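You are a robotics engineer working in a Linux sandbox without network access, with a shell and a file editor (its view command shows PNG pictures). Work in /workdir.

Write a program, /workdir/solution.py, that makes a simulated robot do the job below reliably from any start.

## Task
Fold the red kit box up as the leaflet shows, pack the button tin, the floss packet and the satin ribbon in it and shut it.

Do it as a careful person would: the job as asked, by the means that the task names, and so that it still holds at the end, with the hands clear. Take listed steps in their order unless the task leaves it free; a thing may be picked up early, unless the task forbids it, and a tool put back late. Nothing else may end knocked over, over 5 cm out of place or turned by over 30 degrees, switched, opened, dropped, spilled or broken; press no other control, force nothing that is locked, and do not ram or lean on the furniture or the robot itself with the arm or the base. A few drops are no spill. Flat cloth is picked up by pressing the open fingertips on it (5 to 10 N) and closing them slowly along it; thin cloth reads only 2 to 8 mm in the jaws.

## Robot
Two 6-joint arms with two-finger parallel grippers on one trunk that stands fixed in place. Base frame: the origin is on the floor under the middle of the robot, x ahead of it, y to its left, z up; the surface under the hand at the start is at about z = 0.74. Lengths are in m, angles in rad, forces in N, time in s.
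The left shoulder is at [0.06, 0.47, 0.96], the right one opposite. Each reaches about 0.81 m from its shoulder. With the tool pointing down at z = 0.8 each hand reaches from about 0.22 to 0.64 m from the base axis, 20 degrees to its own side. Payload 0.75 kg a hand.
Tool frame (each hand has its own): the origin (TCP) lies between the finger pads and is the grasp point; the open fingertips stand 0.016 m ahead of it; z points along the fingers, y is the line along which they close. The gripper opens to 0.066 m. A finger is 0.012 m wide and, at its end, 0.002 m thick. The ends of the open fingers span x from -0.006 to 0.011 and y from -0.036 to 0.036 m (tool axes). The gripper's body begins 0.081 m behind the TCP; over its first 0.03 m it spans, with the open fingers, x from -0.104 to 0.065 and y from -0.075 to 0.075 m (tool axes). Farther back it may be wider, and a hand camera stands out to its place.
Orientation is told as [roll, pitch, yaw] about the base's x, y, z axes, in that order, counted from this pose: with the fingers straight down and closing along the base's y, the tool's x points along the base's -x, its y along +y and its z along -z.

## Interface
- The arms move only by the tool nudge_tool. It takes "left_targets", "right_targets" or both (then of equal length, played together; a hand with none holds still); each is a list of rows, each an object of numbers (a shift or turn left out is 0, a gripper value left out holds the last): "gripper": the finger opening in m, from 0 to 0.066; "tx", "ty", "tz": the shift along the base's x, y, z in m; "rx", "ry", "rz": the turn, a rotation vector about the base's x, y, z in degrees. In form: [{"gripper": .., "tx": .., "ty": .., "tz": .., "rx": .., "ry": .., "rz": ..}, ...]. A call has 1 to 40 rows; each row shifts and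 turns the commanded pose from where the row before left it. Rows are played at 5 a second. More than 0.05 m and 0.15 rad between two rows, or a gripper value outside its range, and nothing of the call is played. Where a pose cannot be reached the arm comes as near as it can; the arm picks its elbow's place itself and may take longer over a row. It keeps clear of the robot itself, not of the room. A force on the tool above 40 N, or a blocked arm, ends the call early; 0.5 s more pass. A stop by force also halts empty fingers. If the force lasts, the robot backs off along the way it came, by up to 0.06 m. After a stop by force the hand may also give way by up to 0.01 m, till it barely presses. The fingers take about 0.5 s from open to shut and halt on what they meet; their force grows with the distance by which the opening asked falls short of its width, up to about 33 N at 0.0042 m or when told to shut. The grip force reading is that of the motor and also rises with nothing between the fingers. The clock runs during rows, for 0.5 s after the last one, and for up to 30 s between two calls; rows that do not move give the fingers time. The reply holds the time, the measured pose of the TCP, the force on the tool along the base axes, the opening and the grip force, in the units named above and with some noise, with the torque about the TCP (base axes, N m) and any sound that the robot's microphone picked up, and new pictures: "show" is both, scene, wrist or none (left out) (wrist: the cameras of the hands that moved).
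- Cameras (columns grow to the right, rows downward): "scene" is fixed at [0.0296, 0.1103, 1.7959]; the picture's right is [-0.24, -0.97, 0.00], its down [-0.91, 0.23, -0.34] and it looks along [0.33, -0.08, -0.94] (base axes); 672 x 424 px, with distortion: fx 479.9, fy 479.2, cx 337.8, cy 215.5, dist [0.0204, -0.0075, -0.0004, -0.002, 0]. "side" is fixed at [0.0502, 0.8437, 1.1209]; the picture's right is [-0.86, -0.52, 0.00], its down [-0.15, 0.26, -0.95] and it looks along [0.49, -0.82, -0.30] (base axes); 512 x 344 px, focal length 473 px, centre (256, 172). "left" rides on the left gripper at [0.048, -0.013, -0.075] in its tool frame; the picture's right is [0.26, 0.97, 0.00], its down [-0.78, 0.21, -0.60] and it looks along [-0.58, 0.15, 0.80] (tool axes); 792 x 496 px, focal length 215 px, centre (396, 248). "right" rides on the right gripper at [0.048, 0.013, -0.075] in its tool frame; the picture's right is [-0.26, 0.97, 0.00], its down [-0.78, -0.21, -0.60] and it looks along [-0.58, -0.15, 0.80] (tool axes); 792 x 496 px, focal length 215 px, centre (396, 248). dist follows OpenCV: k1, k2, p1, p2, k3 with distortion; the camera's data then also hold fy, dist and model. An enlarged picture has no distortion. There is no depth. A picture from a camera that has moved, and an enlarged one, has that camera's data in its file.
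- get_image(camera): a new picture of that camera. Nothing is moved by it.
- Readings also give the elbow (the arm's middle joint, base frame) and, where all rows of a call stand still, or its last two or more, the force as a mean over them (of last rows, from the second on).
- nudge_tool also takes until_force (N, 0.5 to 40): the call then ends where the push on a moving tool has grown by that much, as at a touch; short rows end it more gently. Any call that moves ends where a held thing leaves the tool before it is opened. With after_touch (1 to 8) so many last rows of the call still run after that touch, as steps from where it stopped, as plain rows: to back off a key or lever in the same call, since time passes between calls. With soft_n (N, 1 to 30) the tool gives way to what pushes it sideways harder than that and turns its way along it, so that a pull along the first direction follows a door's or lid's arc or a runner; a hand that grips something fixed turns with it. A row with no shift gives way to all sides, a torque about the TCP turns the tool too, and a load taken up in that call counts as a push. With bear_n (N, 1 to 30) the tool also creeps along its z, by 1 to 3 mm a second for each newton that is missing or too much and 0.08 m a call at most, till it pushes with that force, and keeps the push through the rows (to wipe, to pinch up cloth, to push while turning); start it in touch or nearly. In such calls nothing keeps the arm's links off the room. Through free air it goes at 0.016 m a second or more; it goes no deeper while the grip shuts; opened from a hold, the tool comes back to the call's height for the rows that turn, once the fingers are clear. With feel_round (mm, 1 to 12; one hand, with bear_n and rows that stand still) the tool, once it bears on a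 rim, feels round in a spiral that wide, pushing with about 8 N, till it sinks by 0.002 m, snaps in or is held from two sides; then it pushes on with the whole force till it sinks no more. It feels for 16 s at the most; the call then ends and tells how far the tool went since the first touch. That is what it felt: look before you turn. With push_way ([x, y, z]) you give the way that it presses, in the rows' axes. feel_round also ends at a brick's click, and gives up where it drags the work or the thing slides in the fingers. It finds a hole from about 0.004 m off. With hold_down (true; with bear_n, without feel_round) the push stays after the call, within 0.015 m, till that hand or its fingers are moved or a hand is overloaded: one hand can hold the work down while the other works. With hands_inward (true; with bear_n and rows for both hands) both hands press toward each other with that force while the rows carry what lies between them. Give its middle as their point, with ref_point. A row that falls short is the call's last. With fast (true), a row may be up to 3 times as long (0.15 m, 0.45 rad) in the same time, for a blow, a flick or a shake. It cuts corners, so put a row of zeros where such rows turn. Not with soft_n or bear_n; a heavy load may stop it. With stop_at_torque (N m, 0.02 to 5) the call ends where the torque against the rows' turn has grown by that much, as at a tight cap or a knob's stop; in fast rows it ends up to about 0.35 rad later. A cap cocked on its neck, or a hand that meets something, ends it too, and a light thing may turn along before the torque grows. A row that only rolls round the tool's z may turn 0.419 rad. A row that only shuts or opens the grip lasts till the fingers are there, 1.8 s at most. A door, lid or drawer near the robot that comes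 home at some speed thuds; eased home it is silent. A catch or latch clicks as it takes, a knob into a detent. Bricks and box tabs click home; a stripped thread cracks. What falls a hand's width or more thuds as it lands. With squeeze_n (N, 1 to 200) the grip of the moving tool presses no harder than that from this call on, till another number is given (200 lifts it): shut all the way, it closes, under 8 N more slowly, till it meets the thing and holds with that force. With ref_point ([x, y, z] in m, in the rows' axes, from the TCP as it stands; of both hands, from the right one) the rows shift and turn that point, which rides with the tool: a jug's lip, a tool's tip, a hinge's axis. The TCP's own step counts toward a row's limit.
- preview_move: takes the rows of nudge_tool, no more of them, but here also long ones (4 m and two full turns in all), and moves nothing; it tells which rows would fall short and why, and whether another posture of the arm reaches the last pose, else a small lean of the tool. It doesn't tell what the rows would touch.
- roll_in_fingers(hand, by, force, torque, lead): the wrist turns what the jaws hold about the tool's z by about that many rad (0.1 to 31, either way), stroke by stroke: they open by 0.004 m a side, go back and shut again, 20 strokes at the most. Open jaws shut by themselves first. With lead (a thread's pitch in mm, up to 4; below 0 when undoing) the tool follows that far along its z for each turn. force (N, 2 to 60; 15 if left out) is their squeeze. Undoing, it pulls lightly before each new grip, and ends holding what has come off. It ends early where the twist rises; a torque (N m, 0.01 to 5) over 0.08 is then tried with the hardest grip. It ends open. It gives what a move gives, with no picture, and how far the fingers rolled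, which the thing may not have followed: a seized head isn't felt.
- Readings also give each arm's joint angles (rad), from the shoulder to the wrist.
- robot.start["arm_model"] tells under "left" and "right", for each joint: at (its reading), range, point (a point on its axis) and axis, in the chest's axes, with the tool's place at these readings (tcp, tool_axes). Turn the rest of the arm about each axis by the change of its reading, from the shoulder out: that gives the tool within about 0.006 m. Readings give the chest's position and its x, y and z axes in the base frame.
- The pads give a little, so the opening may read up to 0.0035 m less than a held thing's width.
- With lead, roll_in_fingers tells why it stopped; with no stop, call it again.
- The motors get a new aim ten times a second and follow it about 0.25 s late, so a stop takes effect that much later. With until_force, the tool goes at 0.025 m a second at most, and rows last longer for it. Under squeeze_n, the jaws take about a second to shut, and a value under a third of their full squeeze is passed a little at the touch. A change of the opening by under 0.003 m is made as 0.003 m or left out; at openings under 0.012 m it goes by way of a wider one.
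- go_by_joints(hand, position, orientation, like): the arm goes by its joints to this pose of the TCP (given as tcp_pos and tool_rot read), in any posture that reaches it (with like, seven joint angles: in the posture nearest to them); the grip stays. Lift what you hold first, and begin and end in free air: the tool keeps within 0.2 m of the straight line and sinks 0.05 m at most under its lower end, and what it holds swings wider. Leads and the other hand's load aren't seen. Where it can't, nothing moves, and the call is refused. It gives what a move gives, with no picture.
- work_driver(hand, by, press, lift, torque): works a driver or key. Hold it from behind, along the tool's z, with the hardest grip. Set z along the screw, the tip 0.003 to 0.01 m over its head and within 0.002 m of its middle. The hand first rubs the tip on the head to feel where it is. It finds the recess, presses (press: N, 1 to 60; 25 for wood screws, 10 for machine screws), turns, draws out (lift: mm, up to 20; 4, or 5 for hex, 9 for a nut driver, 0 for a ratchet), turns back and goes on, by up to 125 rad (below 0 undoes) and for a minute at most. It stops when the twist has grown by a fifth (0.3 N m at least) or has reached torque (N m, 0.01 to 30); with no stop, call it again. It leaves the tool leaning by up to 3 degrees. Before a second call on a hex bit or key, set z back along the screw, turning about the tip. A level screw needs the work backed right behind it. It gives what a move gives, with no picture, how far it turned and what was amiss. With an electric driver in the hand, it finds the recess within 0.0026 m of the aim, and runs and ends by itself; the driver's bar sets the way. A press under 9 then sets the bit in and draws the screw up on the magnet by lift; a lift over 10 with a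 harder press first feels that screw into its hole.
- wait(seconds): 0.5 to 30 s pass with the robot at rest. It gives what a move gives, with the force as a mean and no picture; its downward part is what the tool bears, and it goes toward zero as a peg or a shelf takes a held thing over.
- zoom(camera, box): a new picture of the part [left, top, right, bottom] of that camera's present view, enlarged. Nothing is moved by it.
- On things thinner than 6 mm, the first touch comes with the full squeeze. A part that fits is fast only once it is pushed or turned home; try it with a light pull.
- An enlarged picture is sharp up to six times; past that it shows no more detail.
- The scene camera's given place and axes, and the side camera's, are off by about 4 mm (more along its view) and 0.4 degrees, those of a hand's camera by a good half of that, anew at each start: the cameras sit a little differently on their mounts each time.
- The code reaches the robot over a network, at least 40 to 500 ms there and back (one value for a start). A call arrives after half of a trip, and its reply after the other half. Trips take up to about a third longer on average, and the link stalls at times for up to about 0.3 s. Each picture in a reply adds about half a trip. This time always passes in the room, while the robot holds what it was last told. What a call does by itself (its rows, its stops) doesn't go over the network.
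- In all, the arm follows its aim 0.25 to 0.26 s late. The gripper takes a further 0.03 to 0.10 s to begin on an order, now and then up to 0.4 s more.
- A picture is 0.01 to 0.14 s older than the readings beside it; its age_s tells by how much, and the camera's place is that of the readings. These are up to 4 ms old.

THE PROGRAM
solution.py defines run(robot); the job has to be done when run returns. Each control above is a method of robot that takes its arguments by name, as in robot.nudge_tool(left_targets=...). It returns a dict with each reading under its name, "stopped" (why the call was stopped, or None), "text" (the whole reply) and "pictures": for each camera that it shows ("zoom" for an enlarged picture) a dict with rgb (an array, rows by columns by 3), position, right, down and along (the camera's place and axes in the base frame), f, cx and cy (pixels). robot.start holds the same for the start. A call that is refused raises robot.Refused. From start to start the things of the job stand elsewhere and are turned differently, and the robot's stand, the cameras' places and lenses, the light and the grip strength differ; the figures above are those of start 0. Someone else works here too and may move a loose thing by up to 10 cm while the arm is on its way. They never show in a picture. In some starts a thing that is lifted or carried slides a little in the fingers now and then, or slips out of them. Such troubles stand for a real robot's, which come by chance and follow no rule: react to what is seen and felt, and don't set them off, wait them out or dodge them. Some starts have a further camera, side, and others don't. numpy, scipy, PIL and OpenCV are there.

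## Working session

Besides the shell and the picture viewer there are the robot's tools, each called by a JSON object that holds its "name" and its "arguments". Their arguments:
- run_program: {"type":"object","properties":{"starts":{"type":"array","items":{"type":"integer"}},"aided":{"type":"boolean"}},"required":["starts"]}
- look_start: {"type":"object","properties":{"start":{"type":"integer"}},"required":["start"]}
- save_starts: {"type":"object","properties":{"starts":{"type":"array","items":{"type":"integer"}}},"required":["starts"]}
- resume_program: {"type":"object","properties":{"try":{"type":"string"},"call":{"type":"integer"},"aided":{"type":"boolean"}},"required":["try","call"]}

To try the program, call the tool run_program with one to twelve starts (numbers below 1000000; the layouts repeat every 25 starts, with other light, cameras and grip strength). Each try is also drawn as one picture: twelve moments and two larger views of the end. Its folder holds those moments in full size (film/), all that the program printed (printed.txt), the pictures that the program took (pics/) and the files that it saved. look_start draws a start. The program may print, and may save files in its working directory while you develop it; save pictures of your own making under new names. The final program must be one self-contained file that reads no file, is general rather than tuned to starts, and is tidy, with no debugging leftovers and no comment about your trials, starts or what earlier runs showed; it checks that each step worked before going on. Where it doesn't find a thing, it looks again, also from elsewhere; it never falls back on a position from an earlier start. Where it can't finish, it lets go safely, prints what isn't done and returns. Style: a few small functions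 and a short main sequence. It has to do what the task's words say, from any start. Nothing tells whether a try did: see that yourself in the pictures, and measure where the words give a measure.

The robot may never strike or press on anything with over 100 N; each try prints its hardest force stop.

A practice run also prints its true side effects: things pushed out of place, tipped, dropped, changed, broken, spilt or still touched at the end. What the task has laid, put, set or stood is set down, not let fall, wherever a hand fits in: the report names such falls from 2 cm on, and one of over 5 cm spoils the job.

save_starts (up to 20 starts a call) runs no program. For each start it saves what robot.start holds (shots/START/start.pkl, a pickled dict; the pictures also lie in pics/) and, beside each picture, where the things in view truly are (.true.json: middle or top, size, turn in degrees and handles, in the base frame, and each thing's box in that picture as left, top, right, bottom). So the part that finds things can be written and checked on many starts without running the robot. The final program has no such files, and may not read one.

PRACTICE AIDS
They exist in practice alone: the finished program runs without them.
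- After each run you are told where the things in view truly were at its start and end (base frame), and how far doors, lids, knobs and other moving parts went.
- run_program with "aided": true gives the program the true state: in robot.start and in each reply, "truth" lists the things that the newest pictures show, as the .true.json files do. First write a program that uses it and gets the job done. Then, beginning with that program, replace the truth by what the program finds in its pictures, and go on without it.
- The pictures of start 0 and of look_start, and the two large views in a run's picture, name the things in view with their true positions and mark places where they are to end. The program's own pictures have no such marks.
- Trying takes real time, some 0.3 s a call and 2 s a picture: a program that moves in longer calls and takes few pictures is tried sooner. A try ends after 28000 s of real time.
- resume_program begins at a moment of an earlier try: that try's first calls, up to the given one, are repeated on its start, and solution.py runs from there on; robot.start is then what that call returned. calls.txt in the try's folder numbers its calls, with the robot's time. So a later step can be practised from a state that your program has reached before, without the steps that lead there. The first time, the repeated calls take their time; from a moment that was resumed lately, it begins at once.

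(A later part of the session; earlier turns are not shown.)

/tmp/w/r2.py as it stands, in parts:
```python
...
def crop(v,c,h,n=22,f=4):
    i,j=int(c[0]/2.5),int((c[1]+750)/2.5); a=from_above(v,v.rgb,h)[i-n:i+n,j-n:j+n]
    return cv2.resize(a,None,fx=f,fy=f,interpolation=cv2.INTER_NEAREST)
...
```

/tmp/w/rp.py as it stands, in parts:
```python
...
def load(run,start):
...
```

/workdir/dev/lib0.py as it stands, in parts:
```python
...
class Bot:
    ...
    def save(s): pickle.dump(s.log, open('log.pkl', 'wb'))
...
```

{"name": "run_program", "arguments": {"starts": [182,179,181,184,176,183], "aided": true}}

```text
start 182: the program ran to its end; ended at 672 s after 242 calls; force stops 1, the hardest at 40 N; side effects: none; picture: runs/087_start182/film.png
truly, at the start (base frame, m): red kit box middle [0.459, 0.079, 0.741], turned -176.0 degrees; button tin middle [0.623, 0.314, 0.749], turned -178.0 degrees; red kit box inside top [0.459, 0.078, 0.742], turned -176.0 degrees; floss packet middle [0.489, 0.352, 0.749], turned -9.0 degrees; satin ribbon middle [0.565, -0.452, 0.749], turned 145.0 degrees; red kit box right front ear middle [0.344, 0.182, 0.741], turned to -0.0 degrees (shut 90.0, open 0.0); red kit box wall top middle [0.448, 0.218, 0.741], turned to -0.0 degrees (shut 90.0, open 0.0); red kit box inner wall middle [0.446, 0.246, 0.741], turned to -0.0 degrees (shut 90.0, open 0.0); red kit box front wall middle [0.45, 0.19, 0.741], turned to -0.0 degrees (shut 90.0, open 0.0); red kit box right back ear middle [0.361, -0.038, 0.741], turned to 0.0 degrees (shut 90.0, open 0.0); red kit box right side middle [0.352, 0.071, 0.741], turned to -0.0 degrees (shut 90.0, open 0.0); red kit box right lid wing middle [0.378, -0.149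, 0.741], turned to 0.0 degrees (shut 90.0, open 0.0); red kit box back wall middle [0.467, -0.031, 0.741], turned to -0.0 degrees (shut 90.0, open 0.0); red kit box lid middle [0.475, -0.138, 0.741], turned to 0.0 degrees (shut 90.0, open 0.0); red kit box left front ear middle [0.556, 0.199, 0.741], turned to -0.0 degrees (shut 90.0, open 0.0); red kit box left side middle [0.565, 0.088, 0.741], turned to -0.0 degrees (shut 90.0, open 0.0)
truly, at the end (base frame, m): red kit box middle [0.402, -0.019, 0.741], turned 179.0 degrees; button tin middle [0.623, 0.314, 0.749], turned -178.0 degrees; red kit box inside top [0.402, -0.021, 0.742], turned 179.0 degrees; floss packet middle [0.489, 0.352, 0.749], turned -9.0 degrees; satin ribbon middle [0.565, -0.452, 0.749], turned 145.0 degrees; red kit box right back ear middle [0.314, -0.128, 0.767], turned to -12.5 degrees (shut 90.0, open 0.0); red kit box wall top middle [0.403, 0.063, 0.793], turned to 95.1 degrees (shut 90.0, open 0.0); red kit box front wall middle [0.403, 0.065, 0.767], turned to 89.5 degrees (shut 90.0, open 0.0); red kit box back wall middle [0.401, -0.13, 0.741], turned to -0.0 degrees (shut 90.0, open 0.0); red kit box inner wall middle [0.403, 0.06, 0.767], turned to 84.1 degrees (shut 90.0, open 0.0); red kit box right front ear middle [0.351, 0.064, 0.767], turned to 89.6 degrees (shut 90.0, open 0.0); red kit box left front ear middle [0.454, 0.063, 0.767], turned to 89.6 degrees (shut 90.0, open 0.0); red kit box right lid wing middle [0.302, -0.24, 0.741], turned to 0.1 degrees (shut 90.0, open 0.0); red kit box lid middle [0.4, -0.237, 0.741], turned to 0.0 degrees (shut 90.0, open 0.0); red kit box right side middle [0.321, -0.019, 0.767], turned to 89.6 degrees (shut 90.0, open 0.0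); red kit box left back ear middle [0.482, -0.13, 0.767], turned to -0.7 degrees (shut 90.0, open 0.0)
truly, parts that move: red kit box right front ear turns from 90 (shut) to 0 (open) degrees: -0 at the start, -27.7 to 134.7 on the way, 89.6 at the end; red kit box wall top turns from 90 (shut) to 0 (open) degrees: -0 at the start, -0 to 100.9 on the way, 95.1 at the end; red kit box inner wall turns from 90 (shut) to 0 (open) degrees: -0 at the start, -0.1 to 91.7 on the way, 84.1 at the end; red kit box front wall turns from 90 (shut) to 0 (open) degrees: -0 at the start, -0 to 95.7 on the way, 89.5 at the end; red kit box right back ear turns from 90 (shut) to 0 (open) degrees: 0 at the start, -27.7 to 0 on the way, -12.5 at the end; red kit box right side turns from 90 (shut) to 0 (open) degrees: -0 at the start, -0 to 149.2 on the way, 89.6 at the end; red kit box right lid wing turns from 90 (shut) to 0 (open) degrees: 0 at the start, 0 to 0.1 on the way, 0.1 at the end; red kit box back wall turns from 90 (shut) to 0 (open) degrees: -0 at the start, -1.5 to 0.1 on the way, -0 at the end

start 179: the program ran to its end; ended at 706 s after 274 calls; force stops 1, the hardest at 41 N; side effects: none; picture: runs/087_start179/film.png
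truly, at the start (base frame, m): red kit box middle [0.46, 0.158, 0.741], turned 160.0 degrees; button tin middle [0.624, 0.293, 0.75], turned 162.0 degrees; red kit box inside top [0.46, 0.156, 0.742], turned 160.0 degrees; floss packet middle [0.367, 0.383, 0.749], turned 165.0 degrees; satin ribbon middle [0.441, -0.322, 0.749], turned 167.0 degrees; red kit box inner wall middle [0.518, 0.314, 0.741], turned to 0.0 degrees (shut 90.0, open 0.0); red kit box right front ear middle [0.399, 0.299, 0.741], turned to -0.0 degrees (shut 90.0, open 0.0); red kit box wall top middle [0.508, 0.288, 0.741], turned to 0.0 degrees (shut 90.0, open 0.0); red kit box front wall middle [0.499, 0.261, 0.741], turned to -0.0 degrees (shut 90.0, open 0.0); red kit box right lid wing middle [0.291, -0.016, 0.741], turned to 0.0 degrees (shut 90.0, open 0.0); red kit box lid middle [0.384, -0.047, 0.741], turned to 0.0 degrees (shut 90.0, open 0.0); red kit box right side middle [0.36, 0.195, 0.741], turned to -0.0 degrees (shut 90.0, open 0.0); red kit box lid flap middle [0.348, -0.143, 0.741], turned to 0.0 degrees (shut 90.0, open 0.0); red kit box left front ear middle [0.599, 0.225, 0.741], turned to 0.0 degrees (shut 90.0, open 0.0); red kit box right back ear middle [0.322, 0.092, 0.741], turned to 0.0 degrees (shut 90.0, open 0.0); red kit box back wall middle [0.421, 0.054, 0.741], turned to -0.0 degrees (shut 90.0, open 0.0)
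truly, at the end (base frame, m): red kit box middle [0.39, -0.024, 0.741], turned 179.0 degrees; button tin middle [0.474, 0.403, 0.749], turned -179.0 degrees; red kit box inside top [0.39, -0.025, 0.742], turned 179.0 degrees; floss packet middle [0.367, 0.383, 0.749], turned 165.0 degrees; satin ribbon middle [0.451, -0.43, 0.749], turned 167.0 degrees; red kit box right back ear middle [0.301, -0.132, 0.767], turned to -12.5 degrees (shut 90.0, open 0.0); red kit box wall top middle [0.391, 0.058, 0.793], turned to 90.5 degrees (shut 90.0, open 0.0); red kit box front wall middle [0.391, 0.061, 0.767], turned to 89.5 degrees (shut 90.0, open 0.0); red kit box back wall middle [0.388, -0.135, 0.741], turned to -0.0 degrees (shut 90.0, open 0.0); red kit box inner wall middle [0.391, 0.056, 0.767], turned to 88.7 degrees (shut 90.0, open 0.0); red kit box left front ear middle [0.443, 0.057, 0.767], turned to 89.6 degrees (shut 90.0, open 0.0); red kit box right front ear middle [0.339, 0.059, 0.767], turned to 89.6 degrees (shut 90.0, open 0.0); red kit box right lid wing middle [0.288, -0.244, 0.741], turned to 0.1 degrees (shut 90.0, open 0.0); red kit box lid middle [0.386, -0.242, 0.741], turned to 0.0 degrees (shut 90.0, open 0.0); red kit box right side middle [0.308, -0.023, 0.767], turned to 89.4 degrees (shut 90.0, open 0.0); red kit box left back ear middle [0.47, -0.135, 0.767], turned to -0.6 degrees (shut 90.0, open 0.0)
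truly, parts that move: red kit box inner wall turns from 90 (shut) to 0 (open) degrees: 0 at the start, -0.1 to 124.2 on the way, 88.7 at the end; red kit box right front ear turns from 90 (shut) to 0 (open) degrees: -0 at the start, -27.7 to 131 on the way, 89.6 at the end; red kit box wall top turns from 90 (shut) to 0 (open) degrees: 0 at the start, -0.1 to 91.8 on the way, 90.5 at the end; red kit box front wall turns from 90 (shut) to 0 (open) degrees: -0 at the start, -0 to 94.1 on the way, 89.5 at the end; red kit box right lid wing turns from 90 (shut) to 0 (open) degrees: 0 at the start, 0 to 0.1 on the way, 0.1 at the end; red kit box lid turns from 90 (shut) to 0 (open) degrees: 0 at the start, 0 to 0.2 on the way, 0 at the end; red kit box right side turns from 90 (shut) to 0 (open) degrees: -0 at the start, -0 to 149.5 on the way, 89.4 at the end; red kit box lid flap turns from 90 (shut) to 0 (open) degrees: 0 at the start, 0 to 0.2 on the way, 0.2 at the end

start 181: the program ran to its end; ended at 564 s after 210 calls; force stops 0; side effects: none; picture: runs/087_start181/film.png
truly, at the start (base frame, m): red kit box middle [0.443, -0.066, 0.741], turned 5.0 degrees; button tin middle [0.654, 0.322, 0.749], turned 73.0 degrees; red kit box inside top [0.442, -0.065, 0.742], turned 5.0 degrees; floss packet middle [0.349, 0.343, 0.749], turned 29.0 degrees; satin ribbon middle [0.47, -0.402, 0.749], turned 156.0 degrees; red kit box left front ear middle [0.346, -0.187, 0.741], turned to -0.0 degrees (shut 90.0, open 0.0); red kit box left side middle [0.336, -0.075, 0.741], turned to -0.0 degrees (shut 90.0, open 0.0); red kit box front wall middle [0.452, -0.177, 0.741], turned to -0.0 degrees (shut 90.0, open 0.0); red kit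 box wall top middle [0.454, -0.205, 0.741], turned to -0.0 degrees (shut 90.0, open 0.0); red kit box left lid wing middle [0.326, 0.146, 0.741], turned to 0.0 degrees (shut 90.0, open 0.0); red kit box inner wall middle [0.457, -0.233, 0.741], turned to -0.0 degrees (shut 90.0, open 0.0); red kit box left back ear middle [0.327, 0.034, 0.741], turned to 0.0 degrees (shut 90.0, open 0.0); red kit box lid middle [0.424, 0.151, 0.741], turned to 0.0 degrees (shut 90.0, open 0.0); red kit box back wall middle [0.433, 0.044, 0.741], turned to -0.0 degrees (shut 90.0, open 0.0); red kit box lid flap middle [0.416, 0.253, 0.741], turned to 0.0 degrees (shut 90.0, open 0.0); red kit box right front ear middle [0.558, -0.168, 0.741], turned to -0.0 degrees (shut 90.0, open 0.0)
truly, at the end (base frame, m): red kit box middle [0.391, 0.022, 0.741], turned 3.0 degrees; button tin middle [0.654, 0.322, 0.749], turned 73.0 degrees; red kit box inside top [0.391, 0.023, 0.742], turned 3.0 degrees; floss packet middle [0.442, 0.435, 0.749], turned 0.0 degrees; satin ribbon middle [0.47, -0.402, 0.749], turned 156.0 degrees; red kit box left back ear middle [0.299, 0.127, 0.767], turned to -11.9 degrees (shut 90.0, open 0.0); red kit box wall top middle [0.395, -0.061, 0.793], turned to 93.9 degrees (shut 90.0, open 0.0); red kit box front wall middle [0.395, -0.063, 0.767], turned to 89.5 degrees (shut 90.0, open 0.0); red kit box back wall middle [0.386, 0.132, 0.741], turned to -0.1 degrees (shut 90.0, open 0.0); red kit box inner wall middle [0.395, -0.058, 0.767], turned to 85.2 degrees (shut 90.0, open 0.0); red kit box left front ear middle [0.343, -0.063, 0.767], turned to 89.6 degrees (shut 90.0, open 0.0); red kit box right front ear middle [0.447, -0.058, 0.767], turned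 to 89.6 degrees (shut 90.0, open 0.0); red kit box left lid wing middle [0.283, 0.238, 0.741], turned to 0.1 degrees (shut 90.0, open 0.0); red kit box lid middle [0.381, 0.239, 0.741], turned to 0.1 degrees (shut 90.0, open 0.0); red kit box left side middle [0.31, 0.018, 0.767], turned to 89.6 degrees (shut 90.0, open 0.0); red kit box right back ear middle [0.467, 0.135, 0.767], turned to -0.9 degrees (shut 90.0, open 0.0)
truly, parts that move: red kit box left front ear turns from 90 (shut) to 0 (open) degrees: -0 at the start, -27.3 to 132.6 on the way, 89.6 at the end; red kit box left side turns from 90 (shut) to 0 (open) degrees: -0 at the start, -0 to 148.8 on the way, 89.6 at the end; red kit box front wall turns from 90 (shut) to 0 (open) degrees: -0 at the start, -0 to 93.5 on the way, 89.5 at the end; red kit box wall top turns from 90 (shut) to 0 (open) degrees: -0 at the start, -0 to 94.7 on the way, 93.9 at the end; red kit box left lid wing turns from 90 (shut) to 0 (open) degrees: 0 at the start, 0 to 0.1 on the way, 0.1 at the end; red kit box inner wall turns from 90 (shut) to 0 (open) degrees: -0 at the start, -0.1 to 94.6 on the way, 85.2 at the end; red kit box left back ear turns from 90 (shut) to 0 (open) degrees: 0 at the start, -27.2 to 0 on the way, -11.9 at the end; red kit box lid turns from 90 (shut) to 0 (open) degrees: 0 at the start, 0 to 0.2 on the way, 0.1 at the end

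start 184: the program ran to its end; ended at 667 s after 235 calls; force stops 1, the hardest at 40 N; side effects: none; picture: runs/087_start184/film.png
truly, at the start (base frame, m): red kit box middle [0.436, -0.056, 0.741], turned 11.0 degrees; button tin middle [0.652, 0.386, 0.749], turned 138.0 degrees; red kit box inside top [0.435, -0.055, 0.742], turned 11.0 degrees; floss packet middle [0.439, 0.378, 0.749], turned 170.0 degrees; satin ribbon middle [0.473, -0.321, 0.749], turned -15.0 degrees; red kit box lid middle [0.396, 0.158, 0.741], turned to 0.0 degrees (shut 90.0, open 0.0); red kit box lid flap middle [0.377, 0.259, 0.741], turned to 0.0 degrees (shut 90.0, open 0.0); red kit box left lid wing middle [0.298, 0.144, 0.741], turned to 0.0 degrees (shut 90.0, open 0.0); red kit box right lid wing middle [0.491, 0.18, 0.741], turned to 0.0 degrees (shut 90.0, open 0.0); red kit box left side middle [0.33, -0.075, 0.741], turned to 0.0 degrees (shut 90.0, open 0.0); red kit box left front ear middle [0.351, -0.185, 0.741], turned to -0.0 degrees (shut 90.0, open 0.0); red kit box back wall middle [0.415, 0.053, 0.741], turned to -0.0 degrees (shut 90.0, open 0.0); red kit box left back ear middle [0.31, 0.033, 0.741], turned to 0.0 degrees (shut 90.0, open 0.0); red kit box front wall middle [0.456, -0.165, 0.741], turned to -0.0 degrees (shut 90.0, open 0.0); red kit box wall top middle [0.461, -0.193, 0.741], turned to -0.0 degrees (shut 90.0, open 0.0); red kit box right back ear middle [0.52, 0.072, 0.741], turned to 0.0 degrees (shut 90.0, open 0.0)
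truly, at the end (base frame, m): red kit box middle [0.399, 0.024, 0.741], turned -2.0 degrees; button tin middle [0.652, 0.386, 0.749], turned 138.0 degrees; red kit box inside top [0.399, 0.025, 0.742], turned -2.0 degrees; floss packet middle [0.454, 0.432, 0.749], turned -180.0 degrees; satin ribbon middle [0.473, -0.321, 0.749], turned -15.0 degrees; red kit box left back ear middle [0.316, 0.136, 0.767], turned to -11.1 degrees (shut 90.0, open 0.0); red kit box wall top middle [0.397, -0.058, 0.793], turned to 90.0 degrees (shut 90.0, open 0.0); red kit box back wall middle [0.402, 0.135, 0.741], turned to -0.1 degrees (shut 90.0, open 0.0); red kit box front wall middle [0.396, -0.061, 0.767], turned to 89.5 degrees (shut 90.0, open 0.0); red kit box inner wall middle [0.397, -0.055, 0.767], turned to 89.2 degrees (shut 90.0, open 0.0); red kit box right front ear middle [0.449, -0.06, 0.767], turned to 89.6 degrees (shut 90.0, open 0.0); red kit box left front ear middle [0.345, -0.057, 0.767], turned to 89.6 degrees (shut 90.0, open 0.0); red kit box left lid wing middle [0.307, 0.248, 0.741], turned to 0.1 degrees (shut 90.0, open 0.0); red kit box lid middle [0.405, 0.242, 0.741], turned to 0.1 degrees (shut 90.0, open 0.0); red kit box left side middle [0.318, 0.027, 0.767], turned to 89.3 degrees (shut 90.0, open 0.0); red kit box right back ear middle [0.484, 0.132, 0.767], turned to -0.9 degrees (shut 90.0, open 0.0)
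truly, parts that move: red kit box lid turns from 90 (shut) to 0 (open) degrees: 0 at the start, -0.7 to 0.2 on the way, 0.1 at the end; red kit box lid flap turns from 90 (shut) to 0 (open) degrees: 0 at the start, 0 to 0.1 on the way, 0.1 at the end; red kit box left lid wing turns from 90 (shut) to 0 (open) degrees: 0 at the start, 0 to 0.1 on the way, 0.1 at the end; red kit box right lid wing turns from 90 (shut) to 0 (open) degrees: 0 at the start, 0 to 0.1 on the way, 0.1 at the end; red kit box left side turns from 90 (shut) to 0 (open) degrees: 0 at the start, 0 to 148.3 on the way, 89.3 at the end; red kit box left front ear turns from 90 (shut) to 0 (open) degrees: -0 at the start, -25.9 to 133.3 on the way, 89.6 at the end; red kit box back wall turns from 90 (shut) to 0 (open) degrees: -0 at the start, -1.3 to 0.5 on the way, -0.1 at the end; red kit box left back ear turns from 90 (shut) to 0 (open) degrees: 0 at the start, -25.8 to 0 on the way, -11.1 at the end

start 176: the program ran to its end; ended at 614 s after 225 calls; force stops 0; side effects: none; picture: runs/087_start176/film.png
truly, at the start (base frame, m): red kit box middle [0.461, 0.03, 0.741], turned -174.0 degrees; button tin middle [0.603, 0.357, 0.749], turned 53.0 degrees; red kit box inside top [0.461, 0.029, 0.742], turned -174.0 degrees; floss packet middle [0.401, 0.294, 0.749], turned -65.0 degrees; satin ribbon middle [0.402, -0.429, 0.749], turned -56.0 degrees; red kit box right back ear middle [0.367, -0.09, 0.741], turned to 0.0 degrees (shut 90.0, open 0.0); red kit box inner wall middle [0.444, 0.196, 0.741], turned to -0.0 degrees (shut 90.0, open 0.0); red kit box right lid wing middle [0.387, -0.2, 0.741], turned to 0.0 degrees (shut 90.0, open 0.0);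 red kit box right front ear middle [0.343, 0.13, 0.741], turned to -0.0 degrees (shut 90.0, open 0.0); red kit box wall top middle [0.447, 0.169, 0.741], turned to -0.0 degrees (shut 90.0, open 0.0); red kit box front wall middle [0.45, 0.14, 0.741], turned to -0.0 degrees (shut 90.0, open 0.0); red kit box right side middle [0.355, 0.019, 0.741], turned to -0.0 degrees (shut 90.0, open 0.0); red kit box back wall middle [0.473, -0.08, 0.741], turned to -0.0 degrees (shut 90.0, open 0.0); red kit box lid middle [0.484, -0.186, 0.741], turned to 0.0 degrees (shut 90.0, open 0.0); red kit box left front ear middle [0.556, 0.152, 0.741], turned to -0.0 degrees (shut 90.0, open 0.0); red kit box lid flap middle [0.495, -0.289, 0.741], turned to 0.0 degrees (shut 90.0, open 0.0)
truly, at the end (base frame, m): red kit box middle [0.4, -0.03, 0.741], turned 178.0 degrees; button tin middle [0.603, 0.357, 0.749], turned 53.0 degrees; red kit box inside top [0.4, -0.031, 0.742], turned 178.0 degrees; floss packet middle [0.458, 0.396, 0.749], turned 2.0 degrees; satin ribbon middle [0.402, -0.429, 0.749], turned -56.0 degrees; red kit box right back ear middle [0.311, -0.137, 0.767], turned to -9.2 degrees (shut 90.0, open 0.0); red kit box wall top middle [0.403, 0.052, 0.793], turned to 92.2 degrees (shut 90.0, open 0.0); red kit box back wall middle [0.397, -0.141, 0.741], turned to -0.0 degrees (shut 90.0, open 0.0); red kit box front wall middle [0.403, 0.055, 0.767], turned to 89.5 degrees (shut 90.0, open 0.0); red kit box inner wall middle [0.403, 0.049, 0.767], turned to 87.0 degrees (shut 90.0, open 0.0); red kit box left front ear middle [0.455, 0.05, 0.767], turned to 89.6 degrees (shut 90.0, open 0.0); red kit box right front ear middle [0.351, 0.054, 0.767], turned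 to 89.6 degrees (shut 90.0, open 0.0); red kit box right lid wing middle [0.295, -0.249, 0.741], turned to 0.1 degrees (shut 90.0, open 0.0); red kit box lid middle [0.394, -0.248, 0.741], turned to 0.0 degrees (shut 90.0, open 0.0); red kit box right side middle [0.319, -0.028, 0.767], turned to 89.5 degrees (shut 90.0, open 0.0); red kit box left back ear middle [0.478, -0.143, 0.767], turned to -0.8 degrees (shut 90.0, open 0.0)
truly, parts that move: red kit box right back ear turns from 90 (shut) to 0 (open) degrees: 0 at the start, -22.5 to 0 on the way, -9.2 at the end; red kit box inner wall turns from 90 (shut) to 0 (open) degrees: -0 at the start, -0.1 to 98.9 on the way, 87 at the end; red kit box right lid wing turns from 90 (shut) to 0 (open) degrees: 0 at the start, 0 to 0.1 on the way, 0.1 at the end; red kit box right front ear turns from 90 (shut) to 0 (open) degrees: -0 at the start, -22.5 to 132.8 on the way, 89.6 at the end; red kit box wall top turns from 90 (shut) to 0 (open) degrees: -0 at the start, -0 to 93.5 on the way, 92.2 at the end; red kit box front wall turns from 90 (shut) to 0 (open) degrees: -0 at the start, -0 to 93.1 on the way, 89.5 at the end; red kit box right side turns from 90 (shut) to 0 (open) degrees: -0 at the start, -0 to 147.1 on the way, 89.5 at the end; red kit box back wall turns from 90 (shut) to 0 (open) degrees: -0 at the start, -0.6 to 0.1 on the way, -0 at the end

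start 183: the program ran to its end; ended at 605 s after 218 calls; force stops 0; side effects: none; picture: runs/087_start183/film.png
truly, at the start (base frame, m): red kit box middle [0.357, 0.119, 0.741], turned -40.0 degrees; button tin middle [0.32, 0.353, 0.749], turned 16.0 degrees; red kit box inside top [0.358, 0.12, 0.742], turned -40.0 degrees; floss packet middle [0.385, 0.513, 0.749], turned -75.0 degrees; satin ribbon middle [0.573, -0.22, 0.749], turned 169.0 degrees; red kit box front wall middle [0.286, 0.034, 0.741], turned to -0.0 degrees (shut 90.0, open 0.0); red kit box wall top middle [0.268, 0.013, 0.741], turned to -0.0 degrees (shut 90.0, open 0.0); red kit box inner wall middle [0.25, -0.009, 0.741], turned to -0.0 degrees (shut 90.0, open 0.0); red kit box right front ear middle [0.367, -0.035, 0.741], turned to -0.0 degrees (shut 90.0, open 0.0); red kit box left front ear middle [0.204, 0.102, 0.741], turned to -0.0 degrees (shut 90.0, open 0.0); red kit box left lid wing middle [0.424, 0.352, 0.741], turned to 0.0 degrees (shut 90.0, open 0.0); red kit box right side middle [0.439, 0.05, 0.741], turned to -0.0 degrees (shut 90.0, open 0.0); red kit box left side middle [0.275, 0.188, 0.741], turned to -0.0 degrees (shut 90.0, open 0.0); red kit box lid flap middle [0.563, 0.364, 0.741], turned to 0.0 degrees (shut 90.0, open 0.0); red kit box lid middle [0.497, 0.286, 0.741], turned to 0.0 degrees (shut 90.0, open 0.0); red kit box left back ear middle [0.346, 0.272, 0.741], turned to 0.0 degrees (shut 90.0, open 0.0)
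truly, at the end (base frame, m): red kit box middle [0.398, 0.022, 0.741], turned 0.0 degrees; button tin middle [0.478, 0.458, 0.749], turned -1.0 degrees; red kit box inside top [0.398, 0.023, 0.742], turned 0.0 degrees; floss packet middle [0.385, 0.513, 0.749], turned -75.0 degrees; satin ribbon middle [0.573, -0.22, 0.749], turned 169.0 degrees; red kit box left back ear middle [0.312, 0.131, 0.767], turned to -7.7 degrees (shut 90.0, open 0.0); red kit box wall top middle [0.398, -0.061, 0.793], turned to 91.5 degrees (shut 90.0, open 0.0); red kit box front wall middle [0.398, -0.063, 0.767], turned to 89.5 degrees (shut 90.0, open 0.0); red kit box back wall middle [0.397, 0.132, 0.741], turned to -0.0 degrees (shut 90.0, open 0.0); red kit box inner wall middle [0.398, -0.058, 0.767], turned to 87.7 degrees (shut 90.0, open 0.0); red kit box right front ear middle [0.45, -0.06, 0.767], turned to 89.6 degrees (shut 90.0, open 0.0); red kit box left front ear middle [0.346, -0.061, 0.767], turned to 89.6 degrees (shut 90.0, open 0.0); red kit box left lid wing middle [0.298, 0.242, 0.741], turned to 0.1 degrees (shut 90.0, open 0.0); red kit box lid middle [0.396, 0.239, 0.741], turned to 0.0 degrees (shut 90.0, open 0.0); red kit box left side middle [0.317, 0.021, 0.767], turned to 89.5 degrees (shut 90.0, open 0.0); red kit box right back ear middle [0.479, 0.132, 0.767], turned to -0.7 degrees (shut 90.0, open 0.0)
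truly, parts that move: red kit box front wall turns from 90 (shut) to 0 (open) degrees: -0 at the start, -0 to 95.8 on the way, 89.5 at the end; red kit box wall top turns from 90 (shut) to 0 (open) degrees: -0 at the start, -0 to 92.9 on the way, 91.5 at the end; red kit box inner wall turns from 90 (shut) to 0 (open) degrees: -0 at the start, -0.1 to 119.8 on the way, 87.7 at the end; red kit box right front ear turns from 90 (shut) to 0 (open) degrees: -0 at the start, -5.2 to 130.9 on the way, 89.6 at the end; red kit box left front ear turns from 90 (shut) to 0 (open) degrees: -0 at the start, -20.3 to 132 on the way, 89.6 at the end; red kit box left lid wing turns from 90 (shut) to 0 (open) degrees: 0 at the start, 0 to 0.1 on the way, 0.1 at the end; red kit box right side turns from 90 (shut) to 0 (open) degrees: -0 at the start, -0 to 140.1 on the way, 89.5 at the end; red kit box left side turns from 90 (shut) to 0 (open) degrees: -0 at the start, -0 to 146.4 on the way, 89.5 at the end
```

```bash
cd /workdir; for d in runs/087_*; do echo "## $d"; grep -v '^$' $d/printed.txt | sed -n '/== front/,$p' | cut -c1-190; done
```

```text
## runs/087_start176
== front #180 t=486
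  roll ok=False z54 F[-9.7  9.6 20.8] w11 front=91 rim=56 inner=90 fs=86 ns=86 ffe=106 nfe=105
  #191 F front 50/50 inner 74/71    
  #201 !! stopped in row 11 (left hand): the held thing left the tool; the commanded pose is now the measured one  follow<roll_over<roll_over
  #202 !! stopped in row 3 (left hand): the held thing left the tool; the commanded pose is now the measured one  despite_slip<__exit__<roll_over
  roll ok=True z26 F[ 6.3 -3.3  2.8] w11 front=90 rim=75 inner=172 fs=89 ns=89 ffe=91 nfe=90
  #213 !!  click, click grip<seat_tabs<lock_front_wall
  #225 F front 88/90    
== lock #225 t=614
## runs/087_start179
== front #200 t=486
  roll ok=False z56 F[-9.9  7.9 20.5] w10 front=92 rim=48 inner=93 fs=86 ns=86 ffe=112 nfe=110
Trouble: row 1 (row 1: the arm can't take that pose from this posture; short by 0.0 m and 0.07 rad)
  #218 F front 51/52 inner 57/55    
  #227 !! stopped in row 21 (right hand): the force on the tool passed its limit at 41 N (the readings are from after the stop); the commanded pose is now the m  follow<roll_over<roll_over
Trouble: stopped in row 21 (right hand): the force on the tool passed its limit at 41 N (the readings are from after the stop); the commanded pose is now the measured one
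  #235 F front 52/52 inner 57/56    
  #243 F (389,-25,-0.7)   
  roll ok=True z34 F[-10.1  13.7  10. ] w14 front=90 rim=42 inner=158 fs=87 ns=87 ffe=91 nfe=91
  #265 !!  click, click grip<seat_tabs<lock_front_wall
  #274 F front 89/90    
== lock #274 t=706
## runs/087_start181
== front #162 t=424
  roll ok=False z57 F[-8.9  8.1 22.5] w11 front=92 rim=52 inner=89 fs=85 ns=85 ffe=109 nfe=108
Trouble: injected
  #179 F front 54/52 inner 67/66    
  roll ok=True z28 F[-9.1 10.   6. ] w13 front=89 rim=95 inner=164 fs=90 ns=90 ffe=90 nfe=90
  #198 !!  click, click grip<seat_tabs<lock_front_wall
  #210 F front 89/90    
== lock #210 t=563
## runs/087_start182
== front #183 t=495
  roll ok=False z56 F[ 6.7 -7.6 22.2] w10 front=91 rim=53 inner=94 fs=87 ns=87 ffe=116 nfe=115
  #194 F front 41/42 inner 74/71 (396,-24,-1.1) ERR [ 0.1 -3.2] 0.2  
  #203 !! stopped in row 19 (right hand): the force on the tool passed its limit at 40 N (the readings are from after the stop); the commanded pose is now the m  follow<roll_over<roll_over
Trouble: stopped in row 19 (right hand): the force on the tool passed its limit at 40 N (the readings are from after the stop); the commanded pose is now the measured one
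  #211 F front 58/54 inner 75/72 (398,-22,-1.7) ERR [0.5 3.1] 0.1  
  roll ok=True z29 F[-9.6  8.9  5.3] w14 front=90 rim=101 inner=161 fs=90 ns=90 ffe=90 nfe=90
  #224 !!  click, click pinch_hem<lock_front_wall<steps
  #242 F front 88/90    
== lock #242 t=672
## runs/087_start183
== front #170 t=460
  roll ok=False z55 F[-7.3  4.2 19.1] w9 front=92 rim=48 inner=92 fs=86 ns=86 ffe=112 nfe=113
Trouble: injected
  #187 F front 54/52 inner 60/58    
  roll ok=True z32 F[-10.3  12.6  10.2] w11 front=90 rim=59 inner=171 fs=88 ns=88 ffe=91 nfe=91
  #206 !!  click, click grip<seat_tabs<lock_front_wall
  #218 F front 89/90    
== lock #218 t=604
## runs/087_start184
== front #162 t=439
  roll ok=False z57 F[-7.5  4.5 20.6] w10 front=96 rim=32 inner=84 fs=82 ns=82 ffe=125 nfe=125
Trouble: injected
  #179 F front 53/55 inner 47/45    
  #188 !! stopped in row 23 (left hand): the force on the tool passed its limit at 40 N (the readings are from after the stop); the commanded pose is now the me  follow<roll_over<roll_over
Trouble: stopped in row 23 (left hand): the force on the tool passed its limit at 40 N (the readings are from after the stop); the commanded pose is now the measured one
  #196 F front 76/55 inner 14/45 (397,36,2.9) ERR [  0.8 -13.9] -0.2  
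  #204 F (393,20,-0.3) ERR [  0.5 -13.7] 0.1 a=0.67 
  roll ok=True z34 F[-5.2  4.   6.6] w14 front=90 rim=41 inner=160 fs=87 ns=87 ffe=90 nfe=90
  #226 !!  click, click grip<seat_tabs<lock_front_wall
  #235 F front 89/90    
== lock #235 t=666
```

```bash
cd /workdir; python3 - <<'E'
import glob,pickle,numpy as np
np.set_printoptions(precision=0,suppress=True)
for d,h,o,rng in (('087_start182','right','left',(184,223)),('087_start179','right','left',(201,254)),('087_start184','left','right',(163,215))):
    snaps,looks,calls=pickle.load(open(f'/workdir/runs/{d}/dev.pkl','rb')); print('##',d)
    for n,name,kw,r in calls:
        if rng[0]<=n<=rng[1] and name=='nudge_tool' and (r[h+'_wrist_force'][2]>14 or r['stopped']):
            print(n,[k[0] for k in kw if 'targets' in k],'hold',1000*np.array(r[h+'_tcp_pos']),np.array(r[h+'_wrist_force']),'work',1000*np.array(r[o+'_tcp_pos']),np.array(r[o+'_wrist_force']),round(1000*r[o+'_gripper_width']),'STOP' if r['stopped'] else '')
            if r['stopped']: print('   ',r['text'][:420].replace('\n',' '))
E
```

```text
## 087_start182
187 ['r'] hold [391. -89. 752.] [-2. -8. 30.] work [402. 152. 880.] [ 6. -3. -2.] 66 
188 ['l'] hold [391. -88. 751.] [-2. -8. 28.] work [462. 159. 788.] [-5.  2.  4.] 0 
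189 ['l'] hold [391. -88. 751.] [-2. -8. 27.] work [452.  51. 821.] [-10.  12.  16.] 36 
190 ['l'] hold [391. -88. 751.] [-3. -7. 27.] work [452.  49. 814.] [ 6. -8. 22.] 10 
192 ['l'] hold [391. -88. 751.] [-2. -8. 28.] work [452.  68. 794.] [-3.  6. 12.] 66 
193 ['l'] hold [391. -88. 751.] [-2. -6. 29.] work [404. 151. 880.] [ 6. -5. -2.] 66 
197 ['r'] hold [390. -88. 751.] [ -6. -10.  31.] work [404. 151. 880.] [ 6. -4. -4.] 66 
198 ['l'] hold [390. -88. 751.] [-4. -8. 30.] work [471.   1. 796.] [-2.  2.  3.] 66 
199 ['l'] hold [390. -88. 751.] [-4. -8. 30.] work [472.   3. 797.] [-11.  10.   2.] 66 
200 ['l'] hold [390. -87. 751.] [-4. -7. 30.] work [330.   2. 794.] [-0. -1.  3.] 66 
201 ['l'] hold [390. -87. 751.] [-4. -8. 28.] work [334.   3. 792.] [ 7. -8. -4.] 66 
202 ['l'] hold [390. -87. 751.] [-4. -7. 28.] work [458. 160. 787.] [-4.  2.  4.] 0 
203 ['l'] hold [392. -86. 752.] [ 2.  2. -0.] work [463.  92. 807.] [ 1. -0.  3.] 35 STOP
    clock: 562.0 left_tcp_pos: [0.4631, 0.0922, 0.8073] left_tool_rot: [-0.918, 0.026, 0.038] left_wrist_force: [1.2, -0.5, 3.1] left_wrist_torque: [0.1, 0.01, 0.05] left_gripper_width: 0.0346 left_grip_force: 0.2 left_joint angles: [0.501, 0.737, 0.0, 1.627, 1.363, 0.784, -0.494] left_elbow: [0.275, 0.352, 1.142] right_tcp_pos: [0.3915, -0.0862, 0.7525] right_tool_rot: [0.087, 0.462, -1.483] right_wrist_force: [2.3, 2.3
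214 ['r'] hold [390. -84. 751.] [-1. -9. 32.] work [405. 151. 879.] [-5.  4.  1.] 66 
215 ['l'] hold [390. -84. 751.] [-0. -7. 29.] work [474.   1. 795.] [-2.  2.  3.] 66 
216 ['l'] hold [390. -84. 751.] [-0. -6. 27.] work [476.   3. 797.] [-11.  10.   1.] 66 
217 ['l'] hold [390. -84. 751.] [-1. -6. 27.] work [338.   6. 793.] [ 2. -0.  3.] 66 
218 ['l'] hold [390. -84. 751.] [-1. -5. 27.] work [336.   7. 790.] [ 7. -8. -4.] 66 
219 ['l'] hold [390. -83. 751.] [-2. -6. 27.] work [464. 161. 787.] [-5.  2.  4.] 0 
220 ['l'] hold [390. -83. 751.] [-0. -6. 27.] work [452.  58. 801.] [-8. 10.  2.] 35 
221 ['l'] hold [390. -83. 751.] [-2. -6. 26.] work [450.  64. 788.] [-9.  9.  5.] 14 
223 ['l'] hold [390. -83. 751.] [-1. -7. 28.] work [449.  60. 776.] [-10.  10.   4.] 24 
## 087_start179
204 ['r'] hold [406. -94. 759.] [-2. -9. 30.] work [400. 149. 876.] [ 6. -3. -3.] 66 
205 ['l'] hold [406. -94. 759.] [-4. -8. 29.] work [444. 155. 775.] [-5.  3.  5.] 0 
206 ['l'] hold [406. -93. 759.] [-4. -8. 29.] work [451.  41. 819.] [-8. 10. 15.] 34 
207 ['l'] hold [406. -93. 759.] [-4. -9. 29.] work [451.  41. 812.] [-10.   8.  20.] 10 
209 ['l'] hold [406. -93. 759.] [-4. -6. 29.] work [452.  41. 814.] [-2.  1. -1.] 66 
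210 ['l'] hold [406. -93. 759.] [-3. -6. 30.] work [452.  41. 814.] [-2.  3.  0.] 66 
211 ['l'] hold [406. -93. 759.] [-2. -7. 29.] work [446.  51. 806.] [ 4. -5. -3.] 66 
212 ['l'] hold [406. -93. 759.] [-3. -6. 28.] work [270. 484. 950.] [ 4. -2.  3.] 66 
221 ['r'] hold [404. -91. 759.] [-4. -8. 32.] work [401. 152. 871.] [-6.  4.  1.] 66 
222 ['l'] hold [404. -91. 759.] [-4. -8. 30.] work [471.  -6. 787.] [ 2. -2.  3.] 66 
223 ['l'] hold [404. -90. 759.] [-4. -8. 30.] work [469.  -4. 789.] [-12.  12.   2.] 66 
224 ['l'] hold [404. -90. 759.] [-5. -6. 31.] work [328.  -3. 789.] [ 1. -1.  3.] 66 
225 ['l'] hold [404. -90. 759.] [-5. -6. 30.] work [331.  -2. 787.] [ 6. -8. -5.] 66 
226 ['l'] hold [404. -90. 759.] [-4. -6. 30.] work [445. 157. 770.] [-7.  1.  4.] 0 
227 ['l'] hold [404. -89. 760.] [2. 2. 1.] work [450.  90. 792.] [ 2. -2.  3.] 46 STOP
    clock: 573.8 left_tcp_pos: [0.4495, 0.0899, 0.7922] left_tool_rot: [-0.838, -0.004, -0.007] left_wrist_force: [1.9, -1.6, 2.8] left_wrist_torque: [-0.01, 0.04, 0.03] left_gripper_width: 0.0459 left_grip_force: 0.4 left_joint angles: [0.536, 0.738, 0.0, 1.639, 1.279, 0.735, -0.473] left_elbow: [0.271, 0.345, 1.1421] right_tcp_pos: [0.4042, -0.0893, 0.7599] right_tool_rot: [-0.009, 0.529, -1.639] right_wrist_force: [2.
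246 ['r'] hold [396. -98. 759.] [-1. -7. 29.] work [393. 145. 886.] [ 8. -6. -2.] 66 
247 ['l'] hold [396. -97. 759.] [-1. -6. 28.] work [461. -10. 792.] [ 2. -2.  4.] 66 
248 ['l'] hold [395. -97. 759.] [-2. -6. 28.] work [462.  -9. 791.] [-11.  11.   1.] 66 
249 ['l'] hold [395. -96. 759.] [-3. -8. 27.] work [319.  -7. 791.] [ 0. -3.  4.] 66 
250 ['l'] hold [395. -96. 759.] [-3. -7. 27.] work [320.  -8. 789.] [ 7. -8. -4.] 66 
251 ['l'] hold [395. -96. 759.] [-3. -7. 26.] work [436. 151. 771.] [-7.  3.  3.] 0 
252 ['l'] hold [395. -96. 759.] [-3. -6. 27.] work [441.  42. 802.] [-9. 12.  4.] 35 
253 ['l'] hold [395. -96. 759.] [-2. -7. 26.] work [442.  52. 790.] [-10.  14.  10.] 14 
## 087_start184
166 ['l'] hold [400.  95. 755.] [-4.  9. 28.] work [ 405. -146.  879.] [ 6.  4. -3.] 66 
167 ['r'] hold [400.  95. 755.] [-3.  6. 27.] work [ 456. -155.  779.] [-6. -2.  4.] 0 
168 ['r'] hold [400.  95. 754.] [-4.  7. 26.] work [452. -38. 818.] [-6. -8. 12.] 34 
169 ['r'] hold [400.  94. 754.] [-3.  8. 26.] work [452. -37. 814.] [-7. -5. 21.] 10 
171 ['r'] hold [400.  94. 754.] [-3.  8. 28.] work [452. -42. 814.] [-11.  -9.  22.] 22 
172 ['r'] hold [399.  94. 754.] [-3.  8. 30.] work [452. -49. 815.] [ 2. -0.  2.] 23 
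173 ['r'] hold [399.  94. 754.] [-3.  9. 27.] work [ 271. -469.  986.] [5. 3. 2.] 66 
182 ['l'] hold [397.  92. 754.] [-4.  7. 29.] work [ 406. -146.  875.] [-4. -4.  1.] 66 
183 ['r'] hold [397.  92. 754.] [-3.  7. 30.] work [472.   7. 793.] [2. 2. 3.] 66 
184 ['r'] hold [397.  92. 754.] [-3.  7. 28.] work [473.   8. 792.] [-13. -11.   2.] 66 
185 ['r'] hold [397.  92. 754.] [-3.  7. 28.] work [334.   8. 792.] [1. 2. 3.] 66 
186 ['r'] hold [397.  92. 754.] [-3.  6. 29.] work [334.   6. 789.] [ 6.  8. -3.] 66 
187 ['r'] hold [397.  91. 754.] [-3.  6. 28.] work [ 456. -155.  777.] [-6. -2.  4.] 0 
188 ['r'] hold [397.  91. 756.] [0. 0. 3.] work [461. -87. 803.] [1. 1. 3.] 52 STOP
    clock: 528.8 left_tcp_pos: [0.3967, 0.091, 0.7556] left_tool_rot: [-0.052, 0.499, 1.552] left_wrist_force: [0.3, 0.4, 2.6] left_wrist_torque: [0.03, 0.07, 0.0] left_gripper_width: 0.0 left_grip_force: 0.1 left_joint angles: [0.712, 0.681, 0.0, 1.738, 0.808, 0.48, 1.595] left_elbow: [0.2381, 0.316, 1.1562] right_tcp_pos: [0.4613, -0.0867, 0.8027] right_tool_rot: [0.871, -0.03, -0.009] right_wrist_force: [1.3, 1.0, 2.9
200 ['r', 'l'] hold [402. 223. 756.] [-6.  8. 17.] work [398.   8. 759.] [ 6. 10.  4.] 0 
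207 ['l'] hold [397.  86. 754.] [-2.  8. 29.] work [ 399. -148.  900.] [ 7.  5. -2.] 66 
208 ['r'] hold [397.  86. 754.] [-2.  8. 29.] work [466.  -2. 791.] [-4. -4.  2.] 66 
209 ['r'] hold [397.  85. 754.] [-3.  8. 29.] work [470.  -1. 793.] [-12. -10.   2.] 66 
210 ['r'] hold [397.  85. 754.] [-3.  6. 29.] work [330.   3. 792.] [1. 2. 3.] 66 
211 ['r'] hold [397.  85. 754.] [-3.  7. 29.] work [331.   2. 790.] [ 6.  8. -4.] 66 
212 ['r'] hold [397.  85. 754.] [-2.  6. 27.] work [ 449. -163.  778.] [-6. -2.  4.] 0 
213 ['r'] hold [397.  85. 754.] [-1.  7. 29.] work [446. -47. 803.] [-7. -8.  3.] 34 
214 ['r'] hold [397.  84. 754.] [-2.  6. 28.] work [444. -49. 792.] [-5. -4.  7.] 14 
```

```bash
cd /workdir/runs; python3 - <<'E'
import glob,pickle
from PIL import Image, ImageDraw
M=Image.new('RGB',(1500,1380)); k=0
for d,ns in (('087_start182',(194,211)),('087_start179',(218,235)),('087_start184',(179,196))):
    snaps,looks,calls=pickle.load(open(d+'/dev.pkl','rb'))
    pics=sorted(glob.glob(d+'/pics/*.png')); pics=[p for p in pics if '/000_' not in p]
    idx=[n for n,name,kw,r in calls if name=='get_image']
    for n in ns:
        f=pics[idx.index(n)]
        im=Image.open(f).convert('RGB').crop((196,40,596,285)).resize((750,460),Image.LANCZOS).point(lambda v:255*(v/255)**0.7); ImageDraw.Draw(im).text((3,3),f'{f} #{n}',fill=(255,255,0)); M.paste(im,(750*(k%2),460*(k//2))); k+=1
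M.save('/tmp/w/a.png')
E
```

```text
(no output)
```

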